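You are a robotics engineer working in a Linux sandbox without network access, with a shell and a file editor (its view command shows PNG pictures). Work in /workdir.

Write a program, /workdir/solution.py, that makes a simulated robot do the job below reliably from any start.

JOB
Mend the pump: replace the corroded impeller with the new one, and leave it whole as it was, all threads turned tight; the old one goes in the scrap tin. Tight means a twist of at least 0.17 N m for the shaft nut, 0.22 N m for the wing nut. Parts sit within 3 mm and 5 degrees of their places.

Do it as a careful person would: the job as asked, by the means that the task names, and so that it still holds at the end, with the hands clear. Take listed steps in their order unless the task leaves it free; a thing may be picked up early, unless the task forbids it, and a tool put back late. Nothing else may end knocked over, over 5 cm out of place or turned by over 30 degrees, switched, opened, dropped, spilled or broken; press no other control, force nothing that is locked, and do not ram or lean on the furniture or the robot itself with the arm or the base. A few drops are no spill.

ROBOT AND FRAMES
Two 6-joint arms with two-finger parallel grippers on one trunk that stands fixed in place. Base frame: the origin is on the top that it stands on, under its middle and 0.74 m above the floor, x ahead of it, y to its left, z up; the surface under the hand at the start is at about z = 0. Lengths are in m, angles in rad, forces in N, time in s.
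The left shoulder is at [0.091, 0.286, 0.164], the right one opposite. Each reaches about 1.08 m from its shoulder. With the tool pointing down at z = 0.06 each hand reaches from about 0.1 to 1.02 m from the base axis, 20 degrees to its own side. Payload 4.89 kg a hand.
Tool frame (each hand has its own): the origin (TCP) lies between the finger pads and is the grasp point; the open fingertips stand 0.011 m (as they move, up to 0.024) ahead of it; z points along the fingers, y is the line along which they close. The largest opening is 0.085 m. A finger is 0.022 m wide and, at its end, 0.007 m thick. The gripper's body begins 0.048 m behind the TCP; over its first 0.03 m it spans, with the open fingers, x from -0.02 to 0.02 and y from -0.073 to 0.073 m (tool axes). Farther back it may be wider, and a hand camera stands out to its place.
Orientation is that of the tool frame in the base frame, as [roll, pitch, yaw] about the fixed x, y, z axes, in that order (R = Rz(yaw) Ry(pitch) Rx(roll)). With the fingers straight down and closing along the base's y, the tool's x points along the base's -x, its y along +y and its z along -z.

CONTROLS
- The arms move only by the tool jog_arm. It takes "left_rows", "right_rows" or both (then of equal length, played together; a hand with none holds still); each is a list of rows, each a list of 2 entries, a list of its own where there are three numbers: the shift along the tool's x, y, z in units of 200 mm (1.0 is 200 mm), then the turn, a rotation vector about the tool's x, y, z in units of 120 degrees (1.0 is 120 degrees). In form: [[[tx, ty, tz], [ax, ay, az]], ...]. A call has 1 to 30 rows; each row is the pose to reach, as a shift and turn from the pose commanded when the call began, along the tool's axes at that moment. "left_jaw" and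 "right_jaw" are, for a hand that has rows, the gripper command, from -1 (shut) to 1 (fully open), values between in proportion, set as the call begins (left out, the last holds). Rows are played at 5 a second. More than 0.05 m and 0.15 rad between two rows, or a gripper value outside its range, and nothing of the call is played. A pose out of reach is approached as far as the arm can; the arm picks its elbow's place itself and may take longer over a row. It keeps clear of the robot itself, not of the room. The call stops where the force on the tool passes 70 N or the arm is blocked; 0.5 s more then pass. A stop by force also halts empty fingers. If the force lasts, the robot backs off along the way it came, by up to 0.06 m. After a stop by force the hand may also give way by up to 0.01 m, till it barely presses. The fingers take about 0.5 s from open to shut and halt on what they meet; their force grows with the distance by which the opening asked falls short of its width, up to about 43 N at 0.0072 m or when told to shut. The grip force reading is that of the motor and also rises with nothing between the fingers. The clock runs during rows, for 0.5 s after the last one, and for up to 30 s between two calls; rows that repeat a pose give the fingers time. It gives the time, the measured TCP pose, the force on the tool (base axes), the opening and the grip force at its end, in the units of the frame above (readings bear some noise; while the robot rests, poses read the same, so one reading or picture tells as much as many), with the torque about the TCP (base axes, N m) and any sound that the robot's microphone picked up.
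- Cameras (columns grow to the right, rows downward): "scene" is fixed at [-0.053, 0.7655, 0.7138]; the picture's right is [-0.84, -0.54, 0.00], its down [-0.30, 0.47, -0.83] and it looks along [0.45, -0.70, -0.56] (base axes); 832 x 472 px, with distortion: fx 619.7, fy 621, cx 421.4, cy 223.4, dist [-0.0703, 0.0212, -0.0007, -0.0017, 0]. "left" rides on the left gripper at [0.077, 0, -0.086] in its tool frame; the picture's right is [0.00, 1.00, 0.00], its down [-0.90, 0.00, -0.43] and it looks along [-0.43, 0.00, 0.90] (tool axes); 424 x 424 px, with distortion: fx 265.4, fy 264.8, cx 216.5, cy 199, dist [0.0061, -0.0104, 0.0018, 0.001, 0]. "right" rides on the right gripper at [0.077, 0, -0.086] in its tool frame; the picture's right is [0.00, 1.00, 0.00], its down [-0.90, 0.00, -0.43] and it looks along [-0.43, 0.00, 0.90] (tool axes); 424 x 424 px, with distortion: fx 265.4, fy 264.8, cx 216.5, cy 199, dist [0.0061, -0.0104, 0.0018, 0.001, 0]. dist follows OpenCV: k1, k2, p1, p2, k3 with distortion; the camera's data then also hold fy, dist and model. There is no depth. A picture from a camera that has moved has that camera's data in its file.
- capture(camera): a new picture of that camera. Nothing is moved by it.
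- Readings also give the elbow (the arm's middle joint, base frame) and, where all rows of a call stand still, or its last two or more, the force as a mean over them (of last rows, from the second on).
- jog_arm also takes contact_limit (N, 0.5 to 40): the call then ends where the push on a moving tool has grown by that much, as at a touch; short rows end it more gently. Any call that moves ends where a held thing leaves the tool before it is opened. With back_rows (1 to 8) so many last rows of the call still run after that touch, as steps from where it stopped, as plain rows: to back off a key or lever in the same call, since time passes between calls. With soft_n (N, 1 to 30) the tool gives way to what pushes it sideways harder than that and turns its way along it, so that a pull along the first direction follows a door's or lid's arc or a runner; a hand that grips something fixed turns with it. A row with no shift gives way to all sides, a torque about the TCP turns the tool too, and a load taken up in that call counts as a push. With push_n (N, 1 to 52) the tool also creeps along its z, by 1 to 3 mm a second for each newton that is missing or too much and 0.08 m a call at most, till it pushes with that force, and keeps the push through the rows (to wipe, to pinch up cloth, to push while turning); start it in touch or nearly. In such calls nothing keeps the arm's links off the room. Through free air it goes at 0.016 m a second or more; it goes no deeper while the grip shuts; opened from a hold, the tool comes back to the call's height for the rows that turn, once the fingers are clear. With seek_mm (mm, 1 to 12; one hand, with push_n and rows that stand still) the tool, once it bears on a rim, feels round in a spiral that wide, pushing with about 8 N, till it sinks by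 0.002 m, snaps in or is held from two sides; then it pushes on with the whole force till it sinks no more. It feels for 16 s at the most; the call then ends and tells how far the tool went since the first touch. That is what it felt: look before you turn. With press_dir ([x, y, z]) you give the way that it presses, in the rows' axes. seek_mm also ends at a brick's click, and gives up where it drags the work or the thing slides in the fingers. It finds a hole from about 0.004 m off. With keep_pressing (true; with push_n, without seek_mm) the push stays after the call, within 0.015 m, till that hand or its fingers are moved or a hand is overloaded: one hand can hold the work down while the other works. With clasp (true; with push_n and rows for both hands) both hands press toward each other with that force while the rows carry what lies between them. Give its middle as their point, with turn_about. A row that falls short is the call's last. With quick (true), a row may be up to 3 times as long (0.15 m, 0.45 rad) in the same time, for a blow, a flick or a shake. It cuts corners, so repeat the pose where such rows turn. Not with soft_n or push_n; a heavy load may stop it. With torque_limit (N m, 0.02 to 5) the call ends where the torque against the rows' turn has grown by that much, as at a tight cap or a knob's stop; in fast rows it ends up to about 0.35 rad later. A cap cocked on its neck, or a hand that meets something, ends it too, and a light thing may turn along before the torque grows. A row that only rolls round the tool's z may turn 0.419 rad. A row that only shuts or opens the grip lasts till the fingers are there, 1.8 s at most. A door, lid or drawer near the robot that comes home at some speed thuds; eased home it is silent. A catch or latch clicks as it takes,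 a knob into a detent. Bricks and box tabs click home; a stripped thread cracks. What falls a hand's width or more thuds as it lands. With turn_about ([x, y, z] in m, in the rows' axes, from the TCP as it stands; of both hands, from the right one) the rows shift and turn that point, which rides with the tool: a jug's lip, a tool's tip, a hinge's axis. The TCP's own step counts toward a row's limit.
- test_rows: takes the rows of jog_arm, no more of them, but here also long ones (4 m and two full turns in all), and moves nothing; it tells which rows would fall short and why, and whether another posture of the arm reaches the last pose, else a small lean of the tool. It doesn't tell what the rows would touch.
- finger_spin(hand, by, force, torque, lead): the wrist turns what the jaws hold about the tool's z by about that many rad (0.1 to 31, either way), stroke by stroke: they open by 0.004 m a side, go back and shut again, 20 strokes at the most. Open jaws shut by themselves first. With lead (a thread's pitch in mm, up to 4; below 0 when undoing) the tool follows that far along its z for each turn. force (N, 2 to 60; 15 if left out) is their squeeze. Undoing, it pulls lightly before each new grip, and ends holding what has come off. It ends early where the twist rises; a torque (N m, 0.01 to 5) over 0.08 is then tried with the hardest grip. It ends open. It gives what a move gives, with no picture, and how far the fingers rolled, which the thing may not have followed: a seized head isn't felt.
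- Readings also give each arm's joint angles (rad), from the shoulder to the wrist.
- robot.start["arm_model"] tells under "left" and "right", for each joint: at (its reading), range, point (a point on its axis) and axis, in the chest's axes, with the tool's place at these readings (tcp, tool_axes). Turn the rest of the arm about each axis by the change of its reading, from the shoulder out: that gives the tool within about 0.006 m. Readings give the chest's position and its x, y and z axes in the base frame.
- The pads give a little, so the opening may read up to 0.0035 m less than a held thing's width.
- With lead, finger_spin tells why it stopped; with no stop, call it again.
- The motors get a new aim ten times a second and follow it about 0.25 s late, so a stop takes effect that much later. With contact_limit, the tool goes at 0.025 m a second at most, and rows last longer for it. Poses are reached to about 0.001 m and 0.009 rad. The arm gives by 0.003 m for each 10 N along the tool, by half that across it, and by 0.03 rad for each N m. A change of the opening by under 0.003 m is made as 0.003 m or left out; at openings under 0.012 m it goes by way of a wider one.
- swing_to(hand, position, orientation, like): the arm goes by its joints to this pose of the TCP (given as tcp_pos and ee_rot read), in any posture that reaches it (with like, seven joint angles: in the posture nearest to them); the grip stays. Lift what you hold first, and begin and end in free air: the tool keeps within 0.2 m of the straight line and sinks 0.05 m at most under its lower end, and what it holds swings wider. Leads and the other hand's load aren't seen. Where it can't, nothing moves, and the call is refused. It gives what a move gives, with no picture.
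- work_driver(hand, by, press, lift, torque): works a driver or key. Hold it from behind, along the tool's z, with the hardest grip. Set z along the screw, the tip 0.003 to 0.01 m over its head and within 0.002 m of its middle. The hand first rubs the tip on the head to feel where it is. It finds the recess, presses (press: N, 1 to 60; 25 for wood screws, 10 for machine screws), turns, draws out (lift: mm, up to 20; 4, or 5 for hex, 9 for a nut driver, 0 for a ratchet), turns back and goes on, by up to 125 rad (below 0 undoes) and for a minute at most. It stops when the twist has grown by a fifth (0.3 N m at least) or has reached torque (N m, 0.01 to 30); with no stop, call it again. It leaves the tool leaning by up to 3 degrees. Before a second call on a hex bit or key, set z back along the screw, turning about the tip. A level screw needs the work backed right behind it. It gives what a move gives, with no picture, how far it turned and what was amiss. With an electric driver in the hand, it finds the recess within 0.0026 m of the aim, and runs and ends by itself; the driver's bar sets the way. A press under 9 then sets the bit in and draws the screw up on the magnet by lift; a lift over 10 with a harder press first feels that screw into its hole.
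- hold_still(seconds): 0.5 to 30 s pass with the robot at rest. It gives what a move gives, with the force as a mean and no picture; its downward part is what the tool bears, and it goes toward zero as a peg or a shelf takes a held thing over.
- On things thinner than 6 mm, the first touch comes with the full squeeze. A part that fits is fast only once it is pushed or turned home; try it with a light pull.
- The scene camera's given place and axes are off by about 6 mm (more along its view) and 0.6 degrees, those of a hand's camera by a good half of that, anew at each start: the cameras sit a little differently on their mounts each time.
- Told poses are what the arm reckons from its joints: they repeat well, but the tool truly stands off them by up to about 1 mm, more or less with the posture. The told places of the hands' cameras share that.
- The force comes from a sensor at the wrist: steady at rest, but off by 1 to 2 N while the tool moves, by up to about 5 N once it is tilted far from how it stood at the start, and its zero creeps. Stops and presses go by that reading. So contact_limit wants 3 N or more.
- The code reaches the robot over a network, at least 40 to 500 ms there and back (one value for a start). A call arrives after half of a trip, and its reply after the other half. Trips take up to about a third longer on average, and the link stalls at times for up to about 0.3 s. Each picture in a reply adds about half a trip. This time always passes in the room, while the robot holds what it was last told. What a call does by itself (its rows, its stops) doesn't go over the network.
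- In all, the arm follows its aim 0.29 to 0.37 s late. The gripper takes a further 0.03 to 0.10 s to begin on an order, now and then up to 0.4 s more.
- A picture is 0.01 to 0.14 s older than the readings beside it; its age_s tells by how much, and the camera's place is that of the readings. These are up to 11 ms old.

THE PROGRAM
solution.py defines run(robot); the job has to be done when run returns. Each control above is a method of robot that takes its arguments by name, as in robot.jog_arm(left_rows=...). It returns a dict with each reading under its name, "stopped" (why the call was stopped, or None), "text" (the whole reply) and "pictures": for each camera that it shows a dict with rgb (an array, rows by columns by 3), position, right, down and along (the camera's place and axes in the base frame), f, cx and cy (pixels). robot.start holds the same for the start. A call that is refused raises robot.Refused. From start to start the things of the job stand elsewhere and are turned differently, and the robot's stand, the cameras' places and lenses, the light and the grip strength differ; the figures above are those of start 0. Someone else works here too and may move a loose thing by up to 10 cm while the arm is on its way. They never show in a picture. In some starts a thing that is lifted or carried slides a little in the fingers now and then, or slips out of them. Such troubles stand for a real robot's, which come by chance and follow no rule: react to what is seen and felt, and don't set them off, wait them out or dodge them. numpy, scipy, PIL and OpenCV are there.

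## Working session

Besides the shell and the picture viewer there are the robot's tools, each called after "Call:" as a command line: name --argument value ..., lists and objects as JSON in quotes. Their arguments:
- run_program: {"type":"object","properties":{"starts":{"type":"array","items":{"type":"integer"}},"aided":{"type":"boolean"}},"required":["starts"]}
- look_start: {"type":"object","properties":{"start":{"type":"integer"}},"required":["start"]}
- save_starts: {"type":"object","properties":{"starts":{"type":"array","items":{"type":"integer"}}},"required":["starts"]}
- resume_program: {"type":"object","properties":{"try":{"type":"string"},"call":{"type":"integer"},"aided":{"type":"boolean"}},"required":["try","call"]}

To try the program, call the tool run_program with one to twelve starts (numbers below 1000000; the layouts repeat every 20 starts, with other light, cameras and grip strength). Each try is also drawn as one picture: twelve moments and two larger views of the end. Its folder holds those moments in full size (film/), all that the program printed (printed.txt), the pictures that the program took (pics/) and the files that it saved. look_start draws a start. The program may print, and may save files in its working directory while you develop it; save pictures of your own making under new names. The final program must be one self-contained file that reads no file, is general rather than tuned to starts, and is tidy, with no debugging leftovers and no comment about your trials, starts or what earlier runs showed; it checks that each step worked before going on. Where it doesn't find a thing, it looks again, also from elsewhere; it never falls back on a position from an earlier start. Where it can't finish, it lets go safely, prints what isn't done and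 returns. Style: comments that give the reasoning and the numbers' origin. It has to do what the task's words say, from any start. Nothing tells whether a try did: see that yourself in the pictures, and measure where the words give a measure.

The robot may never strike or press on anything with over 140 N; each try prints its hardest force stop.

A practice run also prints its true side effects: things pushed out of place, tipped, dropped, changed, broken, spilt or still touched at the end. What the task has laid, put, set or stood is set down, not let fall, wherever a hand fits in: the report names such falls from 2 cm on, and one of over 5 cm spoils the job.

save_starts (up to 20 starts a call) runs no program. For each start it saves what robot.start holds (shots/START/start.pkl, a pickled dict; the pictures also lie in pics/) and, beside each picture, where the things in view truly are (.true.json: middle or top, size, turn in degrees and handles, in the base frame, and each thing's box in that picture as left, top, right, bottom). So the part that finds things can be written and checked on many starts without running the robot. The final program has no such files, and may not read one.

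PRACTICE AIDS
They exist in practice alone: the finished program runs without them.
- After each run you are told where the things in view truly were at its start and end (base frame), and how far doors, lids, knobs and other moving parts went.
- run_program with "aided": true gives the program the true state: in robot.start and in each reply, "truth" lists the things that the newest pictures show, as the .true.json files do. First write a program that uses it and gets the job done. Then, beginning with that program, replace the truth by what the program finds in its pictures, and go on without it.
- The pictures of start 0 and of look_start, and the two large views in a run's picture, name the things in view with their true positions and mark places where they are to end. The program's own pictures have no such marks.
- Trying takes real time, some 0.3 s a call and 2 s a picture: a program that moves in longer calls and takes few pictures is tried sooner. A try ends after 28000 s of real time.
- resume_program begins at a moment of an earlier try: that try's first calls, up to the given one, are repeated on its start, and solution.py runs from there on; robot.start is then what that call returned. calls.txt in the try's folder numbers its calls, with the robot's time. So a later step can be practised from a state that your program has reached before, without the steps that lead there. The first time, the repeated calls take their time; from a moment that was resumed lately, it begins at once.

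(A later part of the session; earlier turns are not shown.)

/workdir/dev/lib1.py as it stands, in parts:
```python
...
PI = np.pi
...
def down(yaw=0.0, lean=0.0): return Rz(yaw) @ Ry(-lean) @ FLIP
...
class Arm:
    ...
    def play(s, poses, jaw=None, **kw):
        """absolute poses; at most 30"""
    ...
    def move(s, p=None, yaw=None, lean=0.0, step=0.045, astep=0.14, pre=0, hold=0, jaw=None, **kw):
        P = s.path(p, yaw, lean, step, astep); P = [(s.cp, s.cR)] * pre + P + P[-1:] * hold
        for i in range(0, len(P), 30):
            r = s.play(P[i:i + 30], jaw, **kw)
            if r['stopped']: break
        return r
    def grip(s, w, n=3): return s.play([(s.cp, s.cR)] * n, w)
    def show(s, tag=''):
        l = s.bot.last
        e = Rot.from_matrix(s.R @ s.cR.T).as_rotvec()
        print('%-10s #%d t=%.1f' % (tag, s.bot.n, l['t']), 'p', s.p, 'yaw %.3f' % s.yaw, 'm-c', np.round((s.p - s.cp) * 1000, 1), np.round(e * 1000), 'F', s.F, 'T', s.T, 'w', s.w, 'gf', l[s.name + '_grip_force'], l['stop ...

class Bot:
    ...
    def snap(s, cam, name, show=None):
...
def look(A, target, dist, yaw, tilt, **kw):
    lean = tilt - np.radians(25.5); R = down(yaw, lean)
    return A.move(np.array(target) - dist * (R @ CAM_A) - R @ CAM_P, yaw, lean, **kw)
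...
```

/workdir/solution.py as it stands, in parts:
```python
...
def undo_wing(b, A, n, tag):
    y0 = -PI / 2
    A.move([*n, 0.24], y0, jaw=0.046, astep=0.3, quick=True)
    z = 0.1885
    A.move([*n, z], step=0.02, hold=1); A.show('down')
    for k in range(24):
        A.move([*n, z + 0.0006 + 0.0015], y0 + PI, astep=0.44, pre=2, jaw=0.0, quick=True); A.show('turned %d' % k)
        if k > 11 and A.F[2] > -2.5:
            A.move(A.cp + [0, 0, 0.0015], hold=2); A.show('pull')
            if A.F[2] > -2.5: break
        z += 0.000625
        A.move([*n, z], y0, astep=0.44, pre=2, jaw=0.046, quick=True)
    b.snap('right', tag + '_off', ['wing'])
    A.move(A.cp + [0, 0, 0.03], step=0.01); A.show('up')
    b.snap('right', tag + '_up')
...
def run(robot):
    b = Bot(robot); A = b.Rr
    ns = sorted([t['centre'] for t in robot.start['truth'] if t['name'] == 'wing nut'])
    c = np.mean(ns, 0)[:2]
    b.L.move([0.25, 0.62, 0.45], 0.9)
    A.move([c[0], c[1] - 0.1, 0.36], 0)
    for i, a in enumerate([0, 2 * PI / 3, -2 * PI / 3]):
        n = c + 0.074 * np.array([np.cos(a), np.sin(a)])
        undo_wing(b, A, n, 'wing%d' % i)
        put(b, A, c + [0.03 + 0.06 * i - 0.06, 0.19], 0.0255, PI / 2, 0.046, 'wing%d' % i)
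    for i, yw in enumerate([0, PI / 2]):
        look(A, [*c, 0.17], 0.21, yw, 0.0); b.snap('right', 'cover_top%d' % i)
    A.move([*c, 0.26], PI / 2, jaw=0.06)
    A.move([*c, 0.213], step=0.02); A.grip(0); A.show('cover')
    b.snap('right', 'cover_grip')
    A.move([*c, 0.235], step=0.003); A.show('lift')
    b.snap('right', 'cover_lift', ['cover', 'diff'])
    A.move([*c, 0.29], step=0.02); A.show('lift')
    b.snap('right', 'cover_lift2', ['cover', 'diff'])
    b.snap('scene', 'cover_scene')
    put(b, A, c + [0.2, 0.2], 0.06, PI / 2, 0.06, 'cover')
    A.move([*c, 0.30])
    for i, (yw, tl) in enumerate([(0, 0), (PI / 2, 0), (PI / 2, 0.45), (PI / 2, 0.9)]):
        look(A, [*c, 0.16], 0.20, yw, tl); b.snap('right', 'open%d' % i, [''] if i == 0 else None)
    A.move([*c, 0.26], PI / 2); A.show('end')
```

View /workdir/runs/006_start0/film.png

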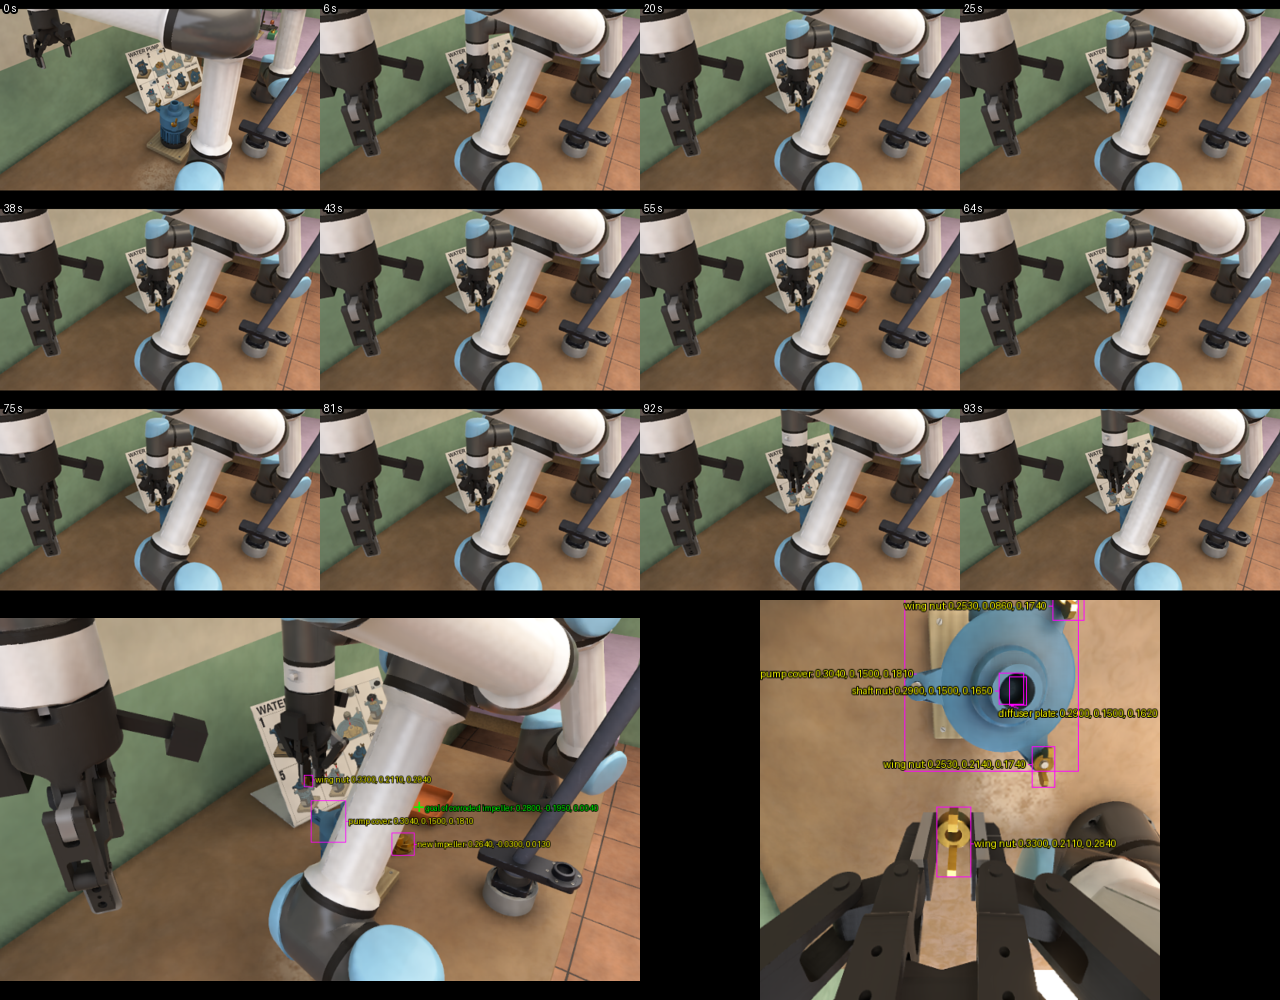

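View /workdir/tmp/scenes1.png

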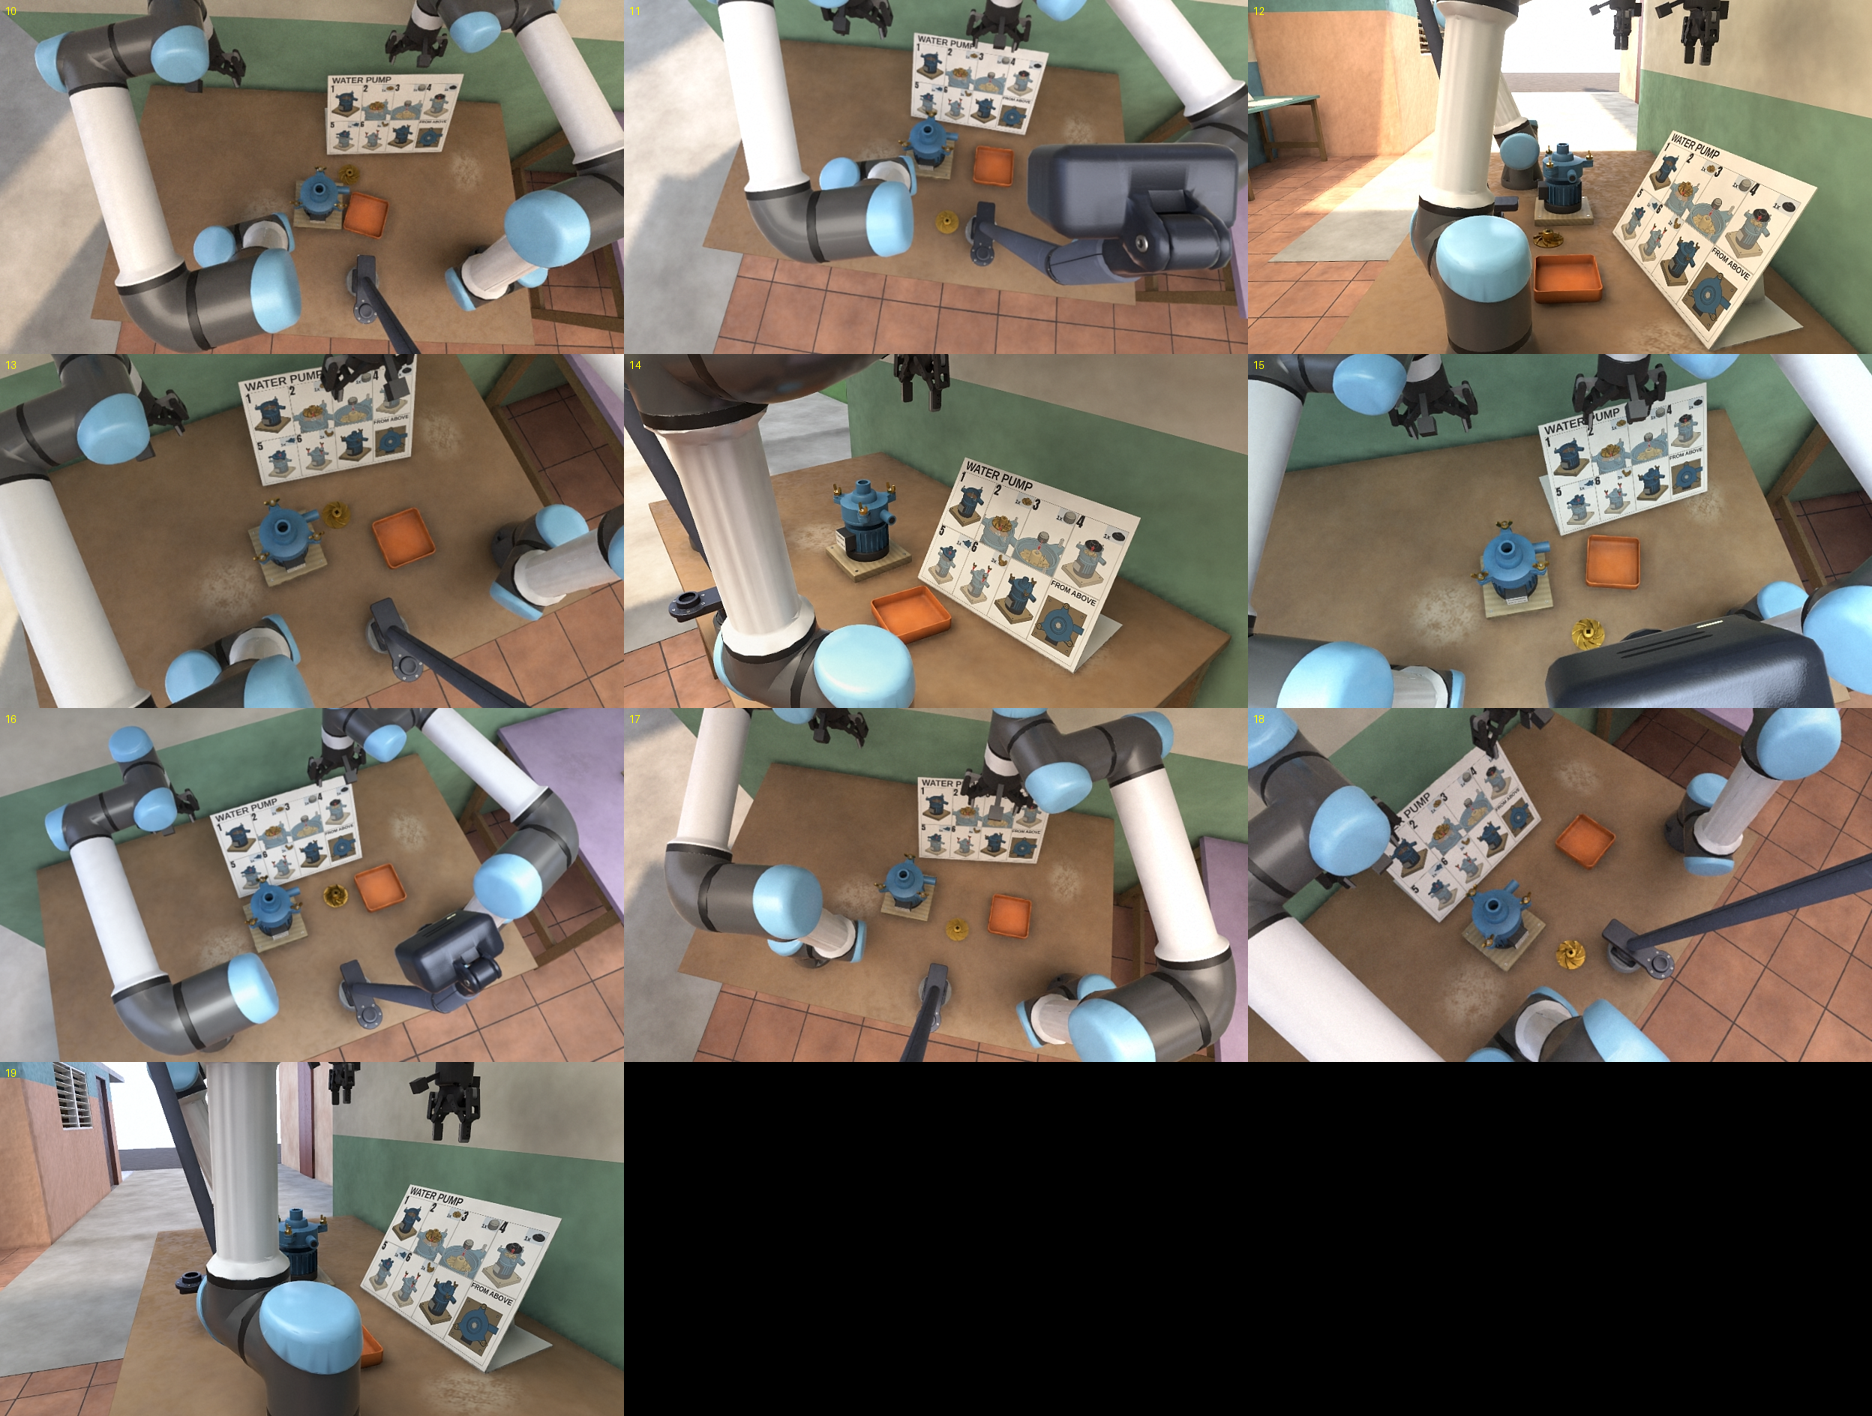

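```bash
cd /workdir; cat >> dev/lib1.py <<'EOF'
def base_of(A): return np.array([0.06, 0.42 if A.name == 'left' else -0.42])
def arc(A, ang, rad=0.45, z=0.45, q6=0.0):
    """swing round the own base to the bearing ang"""
    B = base_of(A); d = A.cp[:2] - B; a0 = np.arctan2(d[1], d[0]); r0 = np.linalg.norm(d); z0 = A.cp[2]; y0 = A.yaw
    sg = 1 if A.name == 'left' else -1
    y1 = ang + sg * np.arcsin(0.1333 / rad) + q6
    n = int(max(abs(ang - a0) * max(r0, rad) / 0.1, abs(y1 - y0) / 0.3, 2)) + 2
    P = []
    for k in range(1, n + 1):
        u = k / n; v = min(1, 2.5 * u); a = a0 + (ang - a0) * u; r = r0 + (rad - r0) * v
        P.append((np.array([*(B + r * np.array([np.cos(a), np.sin(a)])), z0 + (z - z0) * v]), down(y0 + (y1 - y0) * u)))
    return A.play(P, quick=True)
def test(A, poses):
    rows = []; prev = np.zeros(3)
    for p, R in poses:
        rv = Rot.from_matrix(A.cR.T @ R).as_rotvec(); a = np.linalg.norm(rv)
        if a > 1e-6: rv = min([rv + k * 2 * PI * rv / a for k in (-1, 0, 1)], key=lambda v: np.linalg.norm(v - prev))
        prev = rv
        rows.append([(A.cR.T @ (np.array(p) - A.cp) / 0.2).tolist(), (rv / np.radians(120)).tolist()])
    return A.bot.robot.test_rows(**{A.name + '_rows': rows})
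EOF
cat > dev/e6.py <<'EOF'
def run(robot):
    b = Bot(robot)
    main, other = (b.L, b.Rr) if robot.start['left_tcp_pos'][0] > 0.52 else (b.Rr, b.L)
    sg = 1 if other.name == 'left' else -1
    arc(other, sg * np.radians(125)); other.show('parked'); print(other.q)
    b.snap('scene', 'parked')
    A = main
    A.move([0.36, 0.1, 0.32], 0); A.show('main')
    res = {}
    t0 = time.time()
    pts = [(0.019, 0.112), (0.112, 0.091), (0.203, 0.252), (0.135, -0.048), (0.126, -0.012), (0.498, 0.146), (0.395, 0.25), (0.191, -0.122), (0.23, -0.295), (0.18, -0.195), (0.151, -0.061), (0.33, -0.195),
           (0.3, 0.35), (0.4, 0.35), (0.45, 0.3), (0.2, 0.33), (0.35, 0.5), (0.5, 0.5)]
    for xy in pts:
        out = []
        for yaw in (-PI * 0.75, -PI / 2, -PI / 4, 0, PI / 4, PI / 2, PI * 0.75, PI):
            r = test(A, [([*xy, 0.28], down(yaw / 2)), ([*xy, 0.28], down(yaw)), ([*xy, 0.03], down(yaw))])
            out.append(r['text']); res[xy, yaw] = r['text']
    for xy in [(0.153, 0.214), (0.203, 0.264), (0.153, 0.086), (0.414, 0.15), (0.303, 0.214), (0.203, -0.014), (0.19, 0.15)]:
        for yaw in (-PI * 0.75, -PI / 2, -PI / 4, 0, PI / 4, PI / 2, PI * 0.75, PI):
            r = test(A, [([*xy, 0.28], down(yaw / 2)), ([*xy, 0.28], down(yaw)), ([*xy, 0.18], down(yaw))])
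            res[xy, yaw] = r['text']
    print(r, time.time() - t0)
    pickle.dump(res, open('reach.pkl', 'wb'))
    A.grip(0.085); A.show()
EOF
cat dev/lib1.py dev/e6.py > solution.py
```

```text
(no output)
```

Call:
run_program --starts '[0,12]' --aided true

```text
start 0: the program ran to its end; ended at 24 s after 204 calls; force stops 0; side effects: none; picture: runs/007_start0/film.png
truly, at the start (base frame, m): new impeller middle [0.264, -0.03, 0.013], turned 110.0 degrees; pump cover middle [0.304, 0.15, 0.181], turned -90.0 degrees; wing nut middle [0.364, 0.15, 0.174], turned -90.0 degrees; wing nut middle [0.253, 0.214, 0.174], turned -90.0 degrees; wing nut middle [0.253, 0.086, 0.174], turned -90.0 degrees; scrap tin top [0.28, -0.195, 0.004], turned -90.0 degrees; leaflet middle [0.531, -0.176, 0.133], turned -106.0 degrees
truly, at the end (base frame, m): new impeller middle [0.264, -0.03, 0.013], turned 110.0 degrees; pump cover middle [0.304, 0.15, 0.181], turned -90.0 degrees; wing nut middle [0.364, 0.15, 0.174], turned -90.0 degrees; wing nut middle [0.253, 0.214, 0.174], turned -90.0 degrees; wing nut middle [0.253, 0.086, 0.174], turned -90.0 degrees; scrap tin top [0.28, -0.195, 0.004], turned -90.0 degrees; leaflet middle [0.531, -0.176, 0.133], turned -106.0 degrees; scrap tin middle [0.28, -0.195, 0.015], turned -90.0 degrees
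parked     #1 t=4.3 p [-0.1985 -0.7887  0.4495] yaw -2.482 m-c [-0.4 -0.1 -0.5] [-6. -2.  4.] F [ 0.2 -0.1  0.5] T [ 0.02  0.02 -0.01] w 0.0851 gf 0.0 
[-2.487 -0.115  0.     1.414  1.3    1.566 -0.009]
main       #3 t=7.1 p [0.3594 0.0994 0.3202] yaw 0.000 m-c [-0.6 -0.6  0.2] [ 4. -2.  1.] F [ 0.4 -0.6  0. ] T [0.06 0.05 0.01] w 0.0851 gf 0.1 
{'stopped': None, 'text': 'left hand would fall short: row 2, 3 (row 2: joint 6 at its end (1 is at the shoulder); short by 0.002 m and 0.733 rad; another posture of the arm reaches the last pose)', 'left hand would fall short': 'row 2, 3 (row 2: joint 6 at its end (1 is at the shoulder); short by 0.002 m and 0.733 rad; another posture of the arm reaches the last pose)', 'truth': [{'name': 'new impeller', 'centre': [0.264, -0.03, 0.013], 'size': [0.076, 0.076, 0.026], 'yaw': 110.0, 'tilt': 0, 'foot_top_z': [0.0, 0.026]}, {'name': 'pump cover', 'centre': [0.304, 0.15, 0.181], 'size': [0.15, 0.141, 0.052], 'yaw': -90.0, 'tilt': 0, 'foot_top_z': [0.155, 0.207]}, {'name': 'wing nut', 'centre': [0.364, 0.15, 0.174], 'size': [0.036, 0.018, 0.022], 'yaw': -90.0, 'tilt': 0, 'foot_top_z': [0.163, 0.185]}, {'name': 'wing nut', 'centre': [0.253, 0.214, 0.174], 'size': [0.036, 0.018, 0.022], 'yaw': -90.0, 'tilt': 0, 'foot_top_z': [0.163, 0.185]}, {'name': 'wing nut', 'centre': [0.253, 0.086, 0.174], 'size': [0.036, 0.018, 0.022], 'yaw': -90.0, 'tilt': 0, 'foot_top_z': [0.163, 0.185]}, {'name': 'scrap tin', 'top': [0.28, -0.195, 0.004], 'size': [0.118, 0.118], 'yaw': -90.0}, {'name': 'leaflet', 'centre': [0.531, -0.176, 0.133], 'size': [0.42, 0.193, 0.265], 'yaw': -106.0, 'tilt': 0, 'foot_top_z': [0.0, 0.265]}, {'name': 'scrap tin', 'centre': [0.28, -0.195, 0.015], 'size': [0.13, 0.13, 0.03], 'yaw': -90.0, 'tilt': 0, 'foot_top_z': [0.0, 0.03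]}], 'pictures': {}} 58.875773191452026
           #4 t=23.8 p [0.3599 0.0999 0.3202] yaw 0.000 m-c [-0.1 -0.1  0.2] [-0. -0.  1.] F [0.2 0.  0.5] T [-0.01  0.01  0.  ] w 0.0851 gf 0.1

start 12: the program ran to its end; ended at 55 s after 204 calls; force stops 0; side effects: turbine cover is still touched; turbine wing2 is still touched; picture: runs/007_start12/film.png
truly, at the start (base frame, m): new impeller middle [0.146, -0.009, 0.013], turned 173.0 degrees; pump cover middle [0.204, 0.15, 0.181], turned -90.0 degrees; wing nut middle [0.264, 0.15, 0.174], turned -90.0 degrees; wing nut middle [0.153, 0.214, 0.174], turned -90.0 degrees; wing nut middle [0.153, 0.086, 0.174], turned -90.0 degrees; scrap tin top [0.18, -0.195, 0.004], turned -90.0 degrees; leaflet middle [0.447, -0.17, 0.133], turned -79.0 degrees
truly, at the end (base frame, m): new impeller middle [0.146, -0.009, 0.013], turned 173.0 degrees; pump cover middle [0.204, 0.15, 0.181], turned -90.0 degrees; wing nut middle [0.264, 0.15, 0.174], turned -90.0 degrees; wing nut middle [0.153, 0.214, 0.174], turned -116.0 degrees; wing nut middle [0.153, 0.086, 0.174], turned -90.0 degrees; scrap tin top [0.18, -0.195, 0.004], turned -90.0 degrees; leaflet middle [0.447, -0.17, 0.133], turned -79.0 degrees
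   TEXT ['the left upper arm leant on something, up to 48 N', 'stops so far: 1']
parked     #1 t=1.4 p [0.4353 0.4207 0.4601] yaw 0.365 m-c [0.  0.  0.1] [0. 0. 0.] F [0.1 0.3 0.4] T [-0.03 -0.01  0.  ] w 0.0852 gf 0.0 stopped in row 4 (left hand): the arm was blocked (upper arm on something outside); the commanded pose is now the measured one
[-0.374 -0.279  0.     1.51   1.218  1.56  -0.009]
   TEXT ['the left upper arm leant on something, up to 10 N', 'stops so far: 1']
main       #3 t=3.8 p [0.3596 0.1    0.3194] yaw 0.000 m-c [-0.4 -0.  -0.6] [-2. -2.  1.] F [ 0.6  0.1 -0.7] T [0.   0.09 0.  ] w 0.0852 gf 0.1 
{'stopped': None, 'text': 'every row is in reach', 'every row is in reach': '', 'truth': [{'name': 'new impeller', 'centre': [0.146, -0.009, 0.013], 'size': [0.076, 0.076, 0.026], 'yaw': 173.0, 'tilt': 0, 'foot_top_z': [0.0, 0.026]}, {'name': 'pump cover', 'centre': [0.204, 0.15, 0.181], 'size': [0.15, 0.141, 0.052], 'yaw': -90.0, 'tilt': 0, 'foot_top_z': [0.155, 0.207]}, {'name': 'wing nut', 'centre': [0.264, 0.15, 0.174], 'size': [0.036, 0.018, 0.022], 'yaw': -90.0, 'tilt': 0, 'foot_top_z': [0.163, 0.185]}, {'name': 'wing nut', 'centre': [0.153, 0.214, 0.174], 'size': [0.036, 0.018, 0.022], 'yaw': -116.0, 'tilt': 0, 'foot_top_z': [0.163, 0.185]}, {'name': 'wing nut', 'centre': [0.153, 0.086, 0.174], 'size': [0.036, 0.018, 0.022], 'yaw': -90.0, 'tilt': 0, 'foot_top_z': [0.163, 0.185]}, {'name': 'scrap tin', 'top': [0.18, -0.195, 0.004], 'size': [0.118, 0.118], 'yaw': -90.0}, {'name': 'leaflet', 'centre': [0.447, -0.17, 0.133], 'size': [0.42, 0.193, 0.265], 'yaw': -79.0, 'tilt': 0, 'foot_top_z': [0.0, 0.265]}], 'pictures': {}} 213.68190240859985
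   TEXT ['the left upper arm leant on something, up to 8 N', 'stops so far: 1']
           #4 t=55.2 p [0.3596 0.0999 0.3194] yaw 0.000 m-c [-0.4 -0.1 -0.6] [1. 0. 1.] F [-0.1 -0.2 -0.5] T [ 0.05 -0.03  0.  ] w 0.0852 gf 0.0
```

```bash
cd /workdir; cat > dev/showreach.py <<'EOF'
import pickle,re,sys
for d in sys.argv[1:]:
    res=pickle.load(open(d+'/reach.pkl','rb')); print(d)
    cur=None
    for (xy,yaw),t in res.items():
        if xy!=cur: print('\n',str(xy).ljust(16),end=''); cur=xy
        if 'every' in t: s='ok'
        else:
            m=re.search(r'row (\d): ([^;(]*)',t); s=m.group(1)+m.group(2).replace('the arm would meet','').replace('at its end','').replace('the ','').strip()[:12]
        print(s.ljust(14),end='')
    print()
EOF
python3 dev/showreach.py runs/007_start0 runs/007_start12; python3 -c "
import pickle,re
for d in ('runs/007_start0','runs/007_start12'):
    res=pickle.load(open(d+'/reach.pkl','rb'))
    print(set(re.sub(r'[\d.]+','N',t) for t in res.values()))"
```

```text
runs/007_start0

 (0.019, 0.112)  ok            ok            ok            ok            ok            ok            2joint 6      2joint 6      
 (0.112, 0.091)  ok            ok            ok            ok            ok            ok            2joint 6      2joint 6      
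 (0.203, 0.252)  3robot's body 3robot's body 3robot's body 3robot's body 3robot's body 3robot's body 3robot's body 2joint 6      
 (0.135, -0.048) ok            ok            ok            ok            ok            ok            2joint 6      2joint 6      
 (0.126, -0.012) ok            ok            ok            ok            ok            ok            2joint 6      2joint 6      
 (0.498, 0.146)  ok            ok            ok            ok            ok            ok            ok            2joint 6      
 (0.395, 0.25)   ok            ok            ok            ok            ok            ok            ok            2joint 6      
 (0.191, -0.122) ok            ok            ok            ok            ok            ok            2joint 6      2joint 6      
 (0.23, -0.295)  ok            ok            ok            ok            ok            ok            2joint 6      2joint 6      
 (0.18, -0.195)  ok            ok            ok            ok            ok            ok            2joint 6      2joint 6      
 (0.151, -0.061) ok            ok            ok            ok            ok            ok            2joint 6      2joint 6      
 (0.33, -0.195)  ok            ok            ok            ok            ok            ok            2joint 6      2joint 6      
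 (0.3, 0.35)     ok            ok            ok            ok            ok            ok            ok            ok            
 (0.4, 0.35)     ok            ok            ok            ok            ok            ok            ok            ok            
 (0.45, 0.3)     ok            ok            ok            ok            ok            ok            ok            3joint 6      
 (0.2, 0.33)     3robot's body 3robot's body 3robot's body 3robot's body 3robot's body 3robot's body 3robot's body 3robot's body 
 (0.35, 0.5)     3joint 6      ok            ok            ok            ok            ok            ok            ok            
 (0.5, 0.5)      ok            ok            ok            ok            ok            ok            ok            ok            
 (0.153, 0.214)  ok            ok            ok            ok            ok            ok            ok            2joint 6      
 (0.203, 0.264)  ok            ok            ok            ok            ok            ok            ok            2joint 6      
 (0.153, 0.086)  ok            ok            ok            ok            ok            ok            2joint 6      2joint 6      
 (0.414, 0.15)   ok            ok            ok            ok            ok            ok            ok            2joint 6      
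 (0.303, 0.214)  ok            ok            ok            ok            ok            ok            ok            2joint 6      
 (0.203, -0.014) ok            ok            ok            ok            ok            ok            2joint 6      2joint 6      
 (0.19, 0.15)    ok            ok            ok            ok            ok            ok            ok            2joint 6      
runs/007_start12

 (0.019, 0.112)  1other arm    1other arm    1other arm    1other arm    1other arm    1other arm    1other arm    1other arm    
 (0.112, 0.091)  2joint 6      ok            ok            ok            ok            ok            ok            ok            
 (0.203, 0.252)  2joint 6      3other arm    3other arm    3other arm    3other arm    3other arm    3other arm    3other arm    
 (0.135, -0.048) 2joint 6      ok            ok            ok            ok            ok            ok            ok            
 (0.126, -0.012) 2joint 6      ok            ok            ok            ok            ok            ok            ok            
 (0.498, 0.146)  ok            ok            ok            ok            ok            ok            ok            ok            
 (0.395, 0.25)   2joint 6      ok            ok            ok            ok            ok            ok            ok            
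 (0.191, -0.122) 3joint 6      ok            ok            ok            ok            ok            ok            ok            
 (0.23, -0.295)  3robot's body 3robot's body 3robot's body 3robot's body 3robot's body 3robot's body 3robot's body 2joint 6      
 (0.18, -0.195)  ok            ok            ok            ok            ok            ok            ok            ok            
 (0.151, -0.061) 2joint 6      ok            ok            ok            ok            ok            ok            ok            
 (0.33, -0.195)  ok            ok            ok            ok            ok            ok            ok            ok            
 (0.3, 0.35)     2joint 6      ok            ok            ok            ok            ok            ok            ok            
 (0.4, 0.35)     2joint 6      ok            ok            ok            ok            ok            ok            ok            
 (0.45, 0.3)     2joint 6      ok            ok            ok            ok            ok            ok            ok            
 (0.2, 0.33)     2joint 6      3other arm    3other arm    3other arm    3other arm    3other arm    3other arm    3other arm    
 (0.35, 0.5)     1other arm    1other arm    1other arm    1other arm    1other arm    1other arm    1other arm    1other arm    
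 (0.5, 0.5)      1other arm    1other arm    1other arm    1other arm    1other arm    1other arm    1other arm    1other arm    
 (0.153, 0.214)  2other arm    1other arm    1other arm    1other arm    1other arm    1other arm    1other arm    1other arm    
 (0.203, 0.264)  2other arm    2other arm    3other arm    3other arm    3other arm    3other arm    2other arm    2other arm    
 (0.153, 0.086)  2joint 6      ok            ok            ok            ok            ok            ok            ok            
 (0.414, 0.15)   2joint 6      ok            ok            ok            ok            ok            ok            ok            
 (0.303, 0.214)  2joint 6      ok            ok            ok            ok            ok            ok            ok            
 (0.203, -0.014) 2joint 6      ok            ok            ok            ok            ok            ok            ok            
 (0.19, 0.15)    2joint 6      ok            ok            ok            ok            ok            ok            ok            
{"left hand would fall short: row N (row N: the arm would meet the robot's body; short by N m and N rad; no clear posture reaches the last pose from here; it does with the tool turned by [N, N, N] rad about the base axes)", 'left hand would fall short: row N, N (row N: joint N at its end (N is at the shoulder); short by N m and N rad; no clear posture reaches the last pose from here; it does with the tool turned by [N, N, N] rad about the base axes)', 'left hand would fall short: row N (row N: joint N at its end (N is at the shoulder); short by N m and N rad; another posture of the arm reaches the last pose)', 'every row is in reach', 'left hand would fall short: row N, N (row N: joint N at its end (N is at the shoulder); short by N m and N rad; another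 posture of the arm reaches the last pose)', "left hand would fall short: row N (row N: the arm would meet the robot's body; short by N m and N rad; no clear posture reaches the last pose from here; it does with the tool turned by [N, -N, N] rad about the base axes)"}
{"right hand would fall short: row N (row N: the arm would meet the robot's body; short by N m and N rad; no clear posture reaches the last pose from here; it does with the tool turned by [-N, -N, N] rad about the base axes)", 'right hand would fall short: row N, N (row N: the arm would meet the other arm; short by N m and N rad; no clear posture reaches the last pose from here; it does with the tool turned by [N, N, N] rad about the base axes)', 'right hand would fall short: row N, N, N (row N: the arm would meet the other arm; short by N m and N rad; no clear posture reaches the last pose from here; it does with the tool turned by [-N, N, N] rad about the base axes)', 'right hand would fall short: row N (row N: the arm would meet the other arm; short by N m and N rad; no clear posture reaches the last pose from here; it does with the tool turned by [N, N, N] rad about the base axes)', 'right hand would fall short: row N (row N: joint N at its end (N is at the shoulder); short by N m and N rad; another posture of the arm reaches the last pose)', 'right hand would fall short: row N, N (row N: the arm would meet the other arm; short by N m and N rad; no clear posture reaches the last pose from here)', 'right hand would fall short: row N (row N: the arm would meet the other arm; short by N m and N rad; no clear posture reaches the last pose from here)', 'every row is in reach', 'right hand would fall short: row N (row N: the arm would meet the other arm; short by N m and N rad; no clear posture reaches the last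 pose from here; it does with the tool turned by [-N, N, N] rad about the base axes)', "right hand would fall short: row N (row N: the arm would meet the robot's body; short by N m and N rad; no clear posture reaches the last pose from here; it does with the tool turned by [-N, N, N] rad about the base axes)", "right hand would fall short: row N (row N: the arm would meet the robot's body; short by N m and N rad; no clear posture reaches the last pose from here; it does with the tool turned by [N, N, N] rad about the base axes)", 'right hand would fall short: row N, N, N (row N: the arm would meet the other arm; short by N m and N rad; no clear posture reaches the last pose from here; it does with the tool turned by [N, N, N] rad about the base axes)', 'right hand would fall short: row N, N, N (row N: the arm would meet the other arm; short by N m and N rad; no clear posture reaches the last pose from here)', 'right hand would fall short: row N, N (row N: joint N at its end (N is at the shoulder); short by N m and N rad; no clear posture reaches the last pose from here; it does with the tool turned by [-N, N, N] rad about the base axes)', 'right hand would fall short: row N, N (row N: joint N at its end (N is at the shoulder); short by N m and N rad; another posture of the arm reaches the last pose)', 'right hand would fall short: row N, N (row N: joint N at its end (N is at the shoulder); short by N m and N rad; no clear posture reaches the last pose from here; it does with the tool turned by [N, N, N] rad about the base axes)'}
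```

View /workdir/runs/007_start12/film/11_55s.png

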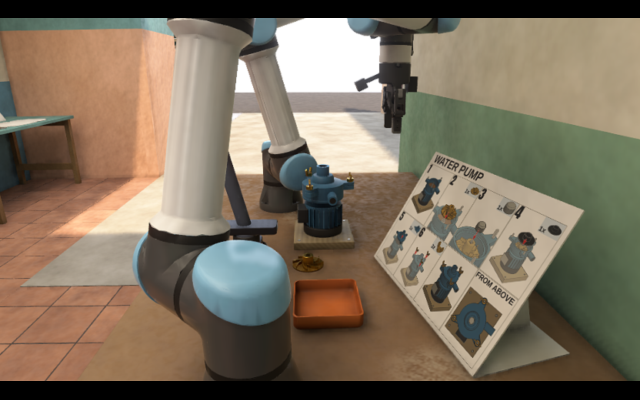

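```bash
cd /workdir; cat > dev/e7.py <<'EOF'
CAM = 'left'
def undo_wing(b, A, n, tag):
    y0 = -PI / 2
    A.move([*n, 0.24], y0, jaw=0.046, astep=0.3, quick=True)
    b.snap(CAM, tag + '_pre')
    z = 0.1885
    A.move([*n, z], step=0.02, hold=1); A.show('down')
    b.snap(CAM, tag + '_pre2')
    for k in range(24):
        A.move([*n, z + 0.0006 + 0.0015], y0 + PI, astep=0.44, pre=2, jaw=0.0, quick=True); A.show('turned %d' % k)
        if k > 10 and A.F[2] > -1.5:
            A.move(A.cp + [0, 0, 0.0015], hold=2); A.show('pull')
            if A.F[2] > -2.5: break
        z += 0.000625
        A.move([*n, z], y0, astep=0.44, pre=2, jaw=0.046, quick=True)
    b.snap(CAM, tag + '_off', ['wing'])
    A.move(A.cp + [0, 0, 0.03], step=0.01); A.show('up')
    b.snap(CAM, tag + '_up')
def put(b, A, xy, z, yaw, w, tag):
    A.move([*A.cp[:2], 0.28])
    A.move([*xy, 0.28], yaw)
    A.move([*xy, z + 0.006], hold=1); A.show('over')
    A.move([*xy, z - 0.012], step=0.001, contact_limit=3); A.show('touch')
    A.grip(w); A.show('open')
    b.snap(CAM, tag + '_put')
    A.move(A.cp + [0, 0, 0.05])
    b.snap(CAM, tag + '_put2', [tag[:4]])
    A.move([*xy, 0.28])
def run(robot):
    b = Bot(robot); A = b.L
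    ns = sorted([t['centre'] for t in robot.start['truth'] if t['name'] == 'wing nut'])
    c = np.round(np.mean(ns, 0)[:2], 2)
    arc(b.Rr, np.radians(-125), 0.42, 0.5)
    b.snap('right', 'parked')
    A.move([c[0], c[1], 0.40], 0)
    for i, yw in enumerate([-PI / 2, 0, PI / 2]):
        A.move([*c, 0.42], yw, astep=0.3, quick=True); b.snap(CAM, 'survey%d' % i)
    for i, yw in enumerate([PI / 2, 0, -PI / 2, -PI]):
        A.move([*c, 0.27], yw, astep=0.3, quick=True); b.snap(CAM, 'calib%d' % i)
    for i, a in enumerate([0, 2 * PI / 3, -2 * PI / 3]):
        n = c + 0.074 * np.array([np.cos(a), np.sin(a)])
        undo_wing(b, A, n, 'wing%d' % i)
        put(b, A, [0.34 + 0.06 * i, 0.37], 0.0255, PI / 2, 0.046, 'wing%d' % i)
    for i, yw in enumerate([0, PI / 2]):
        A.move([*c, 0.27], yw, jaw=0.06); b.snap(CAM, 'cover_top%d' % i)
    A.move([*c, 0.213], step=0.02); A.grip(0); A.show('cover')
    b.snap(CAM, 'cover_grip')
    A.move([*c, 0.235], step=0.003); A.show('lift')
    b.snap(CAM, 'cover_lift', ['cover', 'diff'])
    A.move([*c, 0.29], step=0.02); A.show('lift')
    b.snap(CAM, 'cover_lift2', ['cover', 'diff'])
    b.snap('scene', 'cover_scene')
    put(b, A, [0.45, 0.52], 0.06, PI / 2, 0.06, 'cover')
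    A.move([*c, 0.30], jaw=0.085)
    for i, (yw, tl) in enumerate([(0, 0), (-PI / 2, 0), (-PI / 2, 0.45), (-PI / 2, 0.9)]):
        look(A, [*c, 0.16], 0.19, yw, tl); b.snap(CAM, 'open%d' % i, [''] if i == 0 else None)
    A.move([*c, 0.26], -PI / 2); A.show('end')
EOF
cat dev/lib1.py dev/e7.py > solution.py
```

```text
(no output)
```

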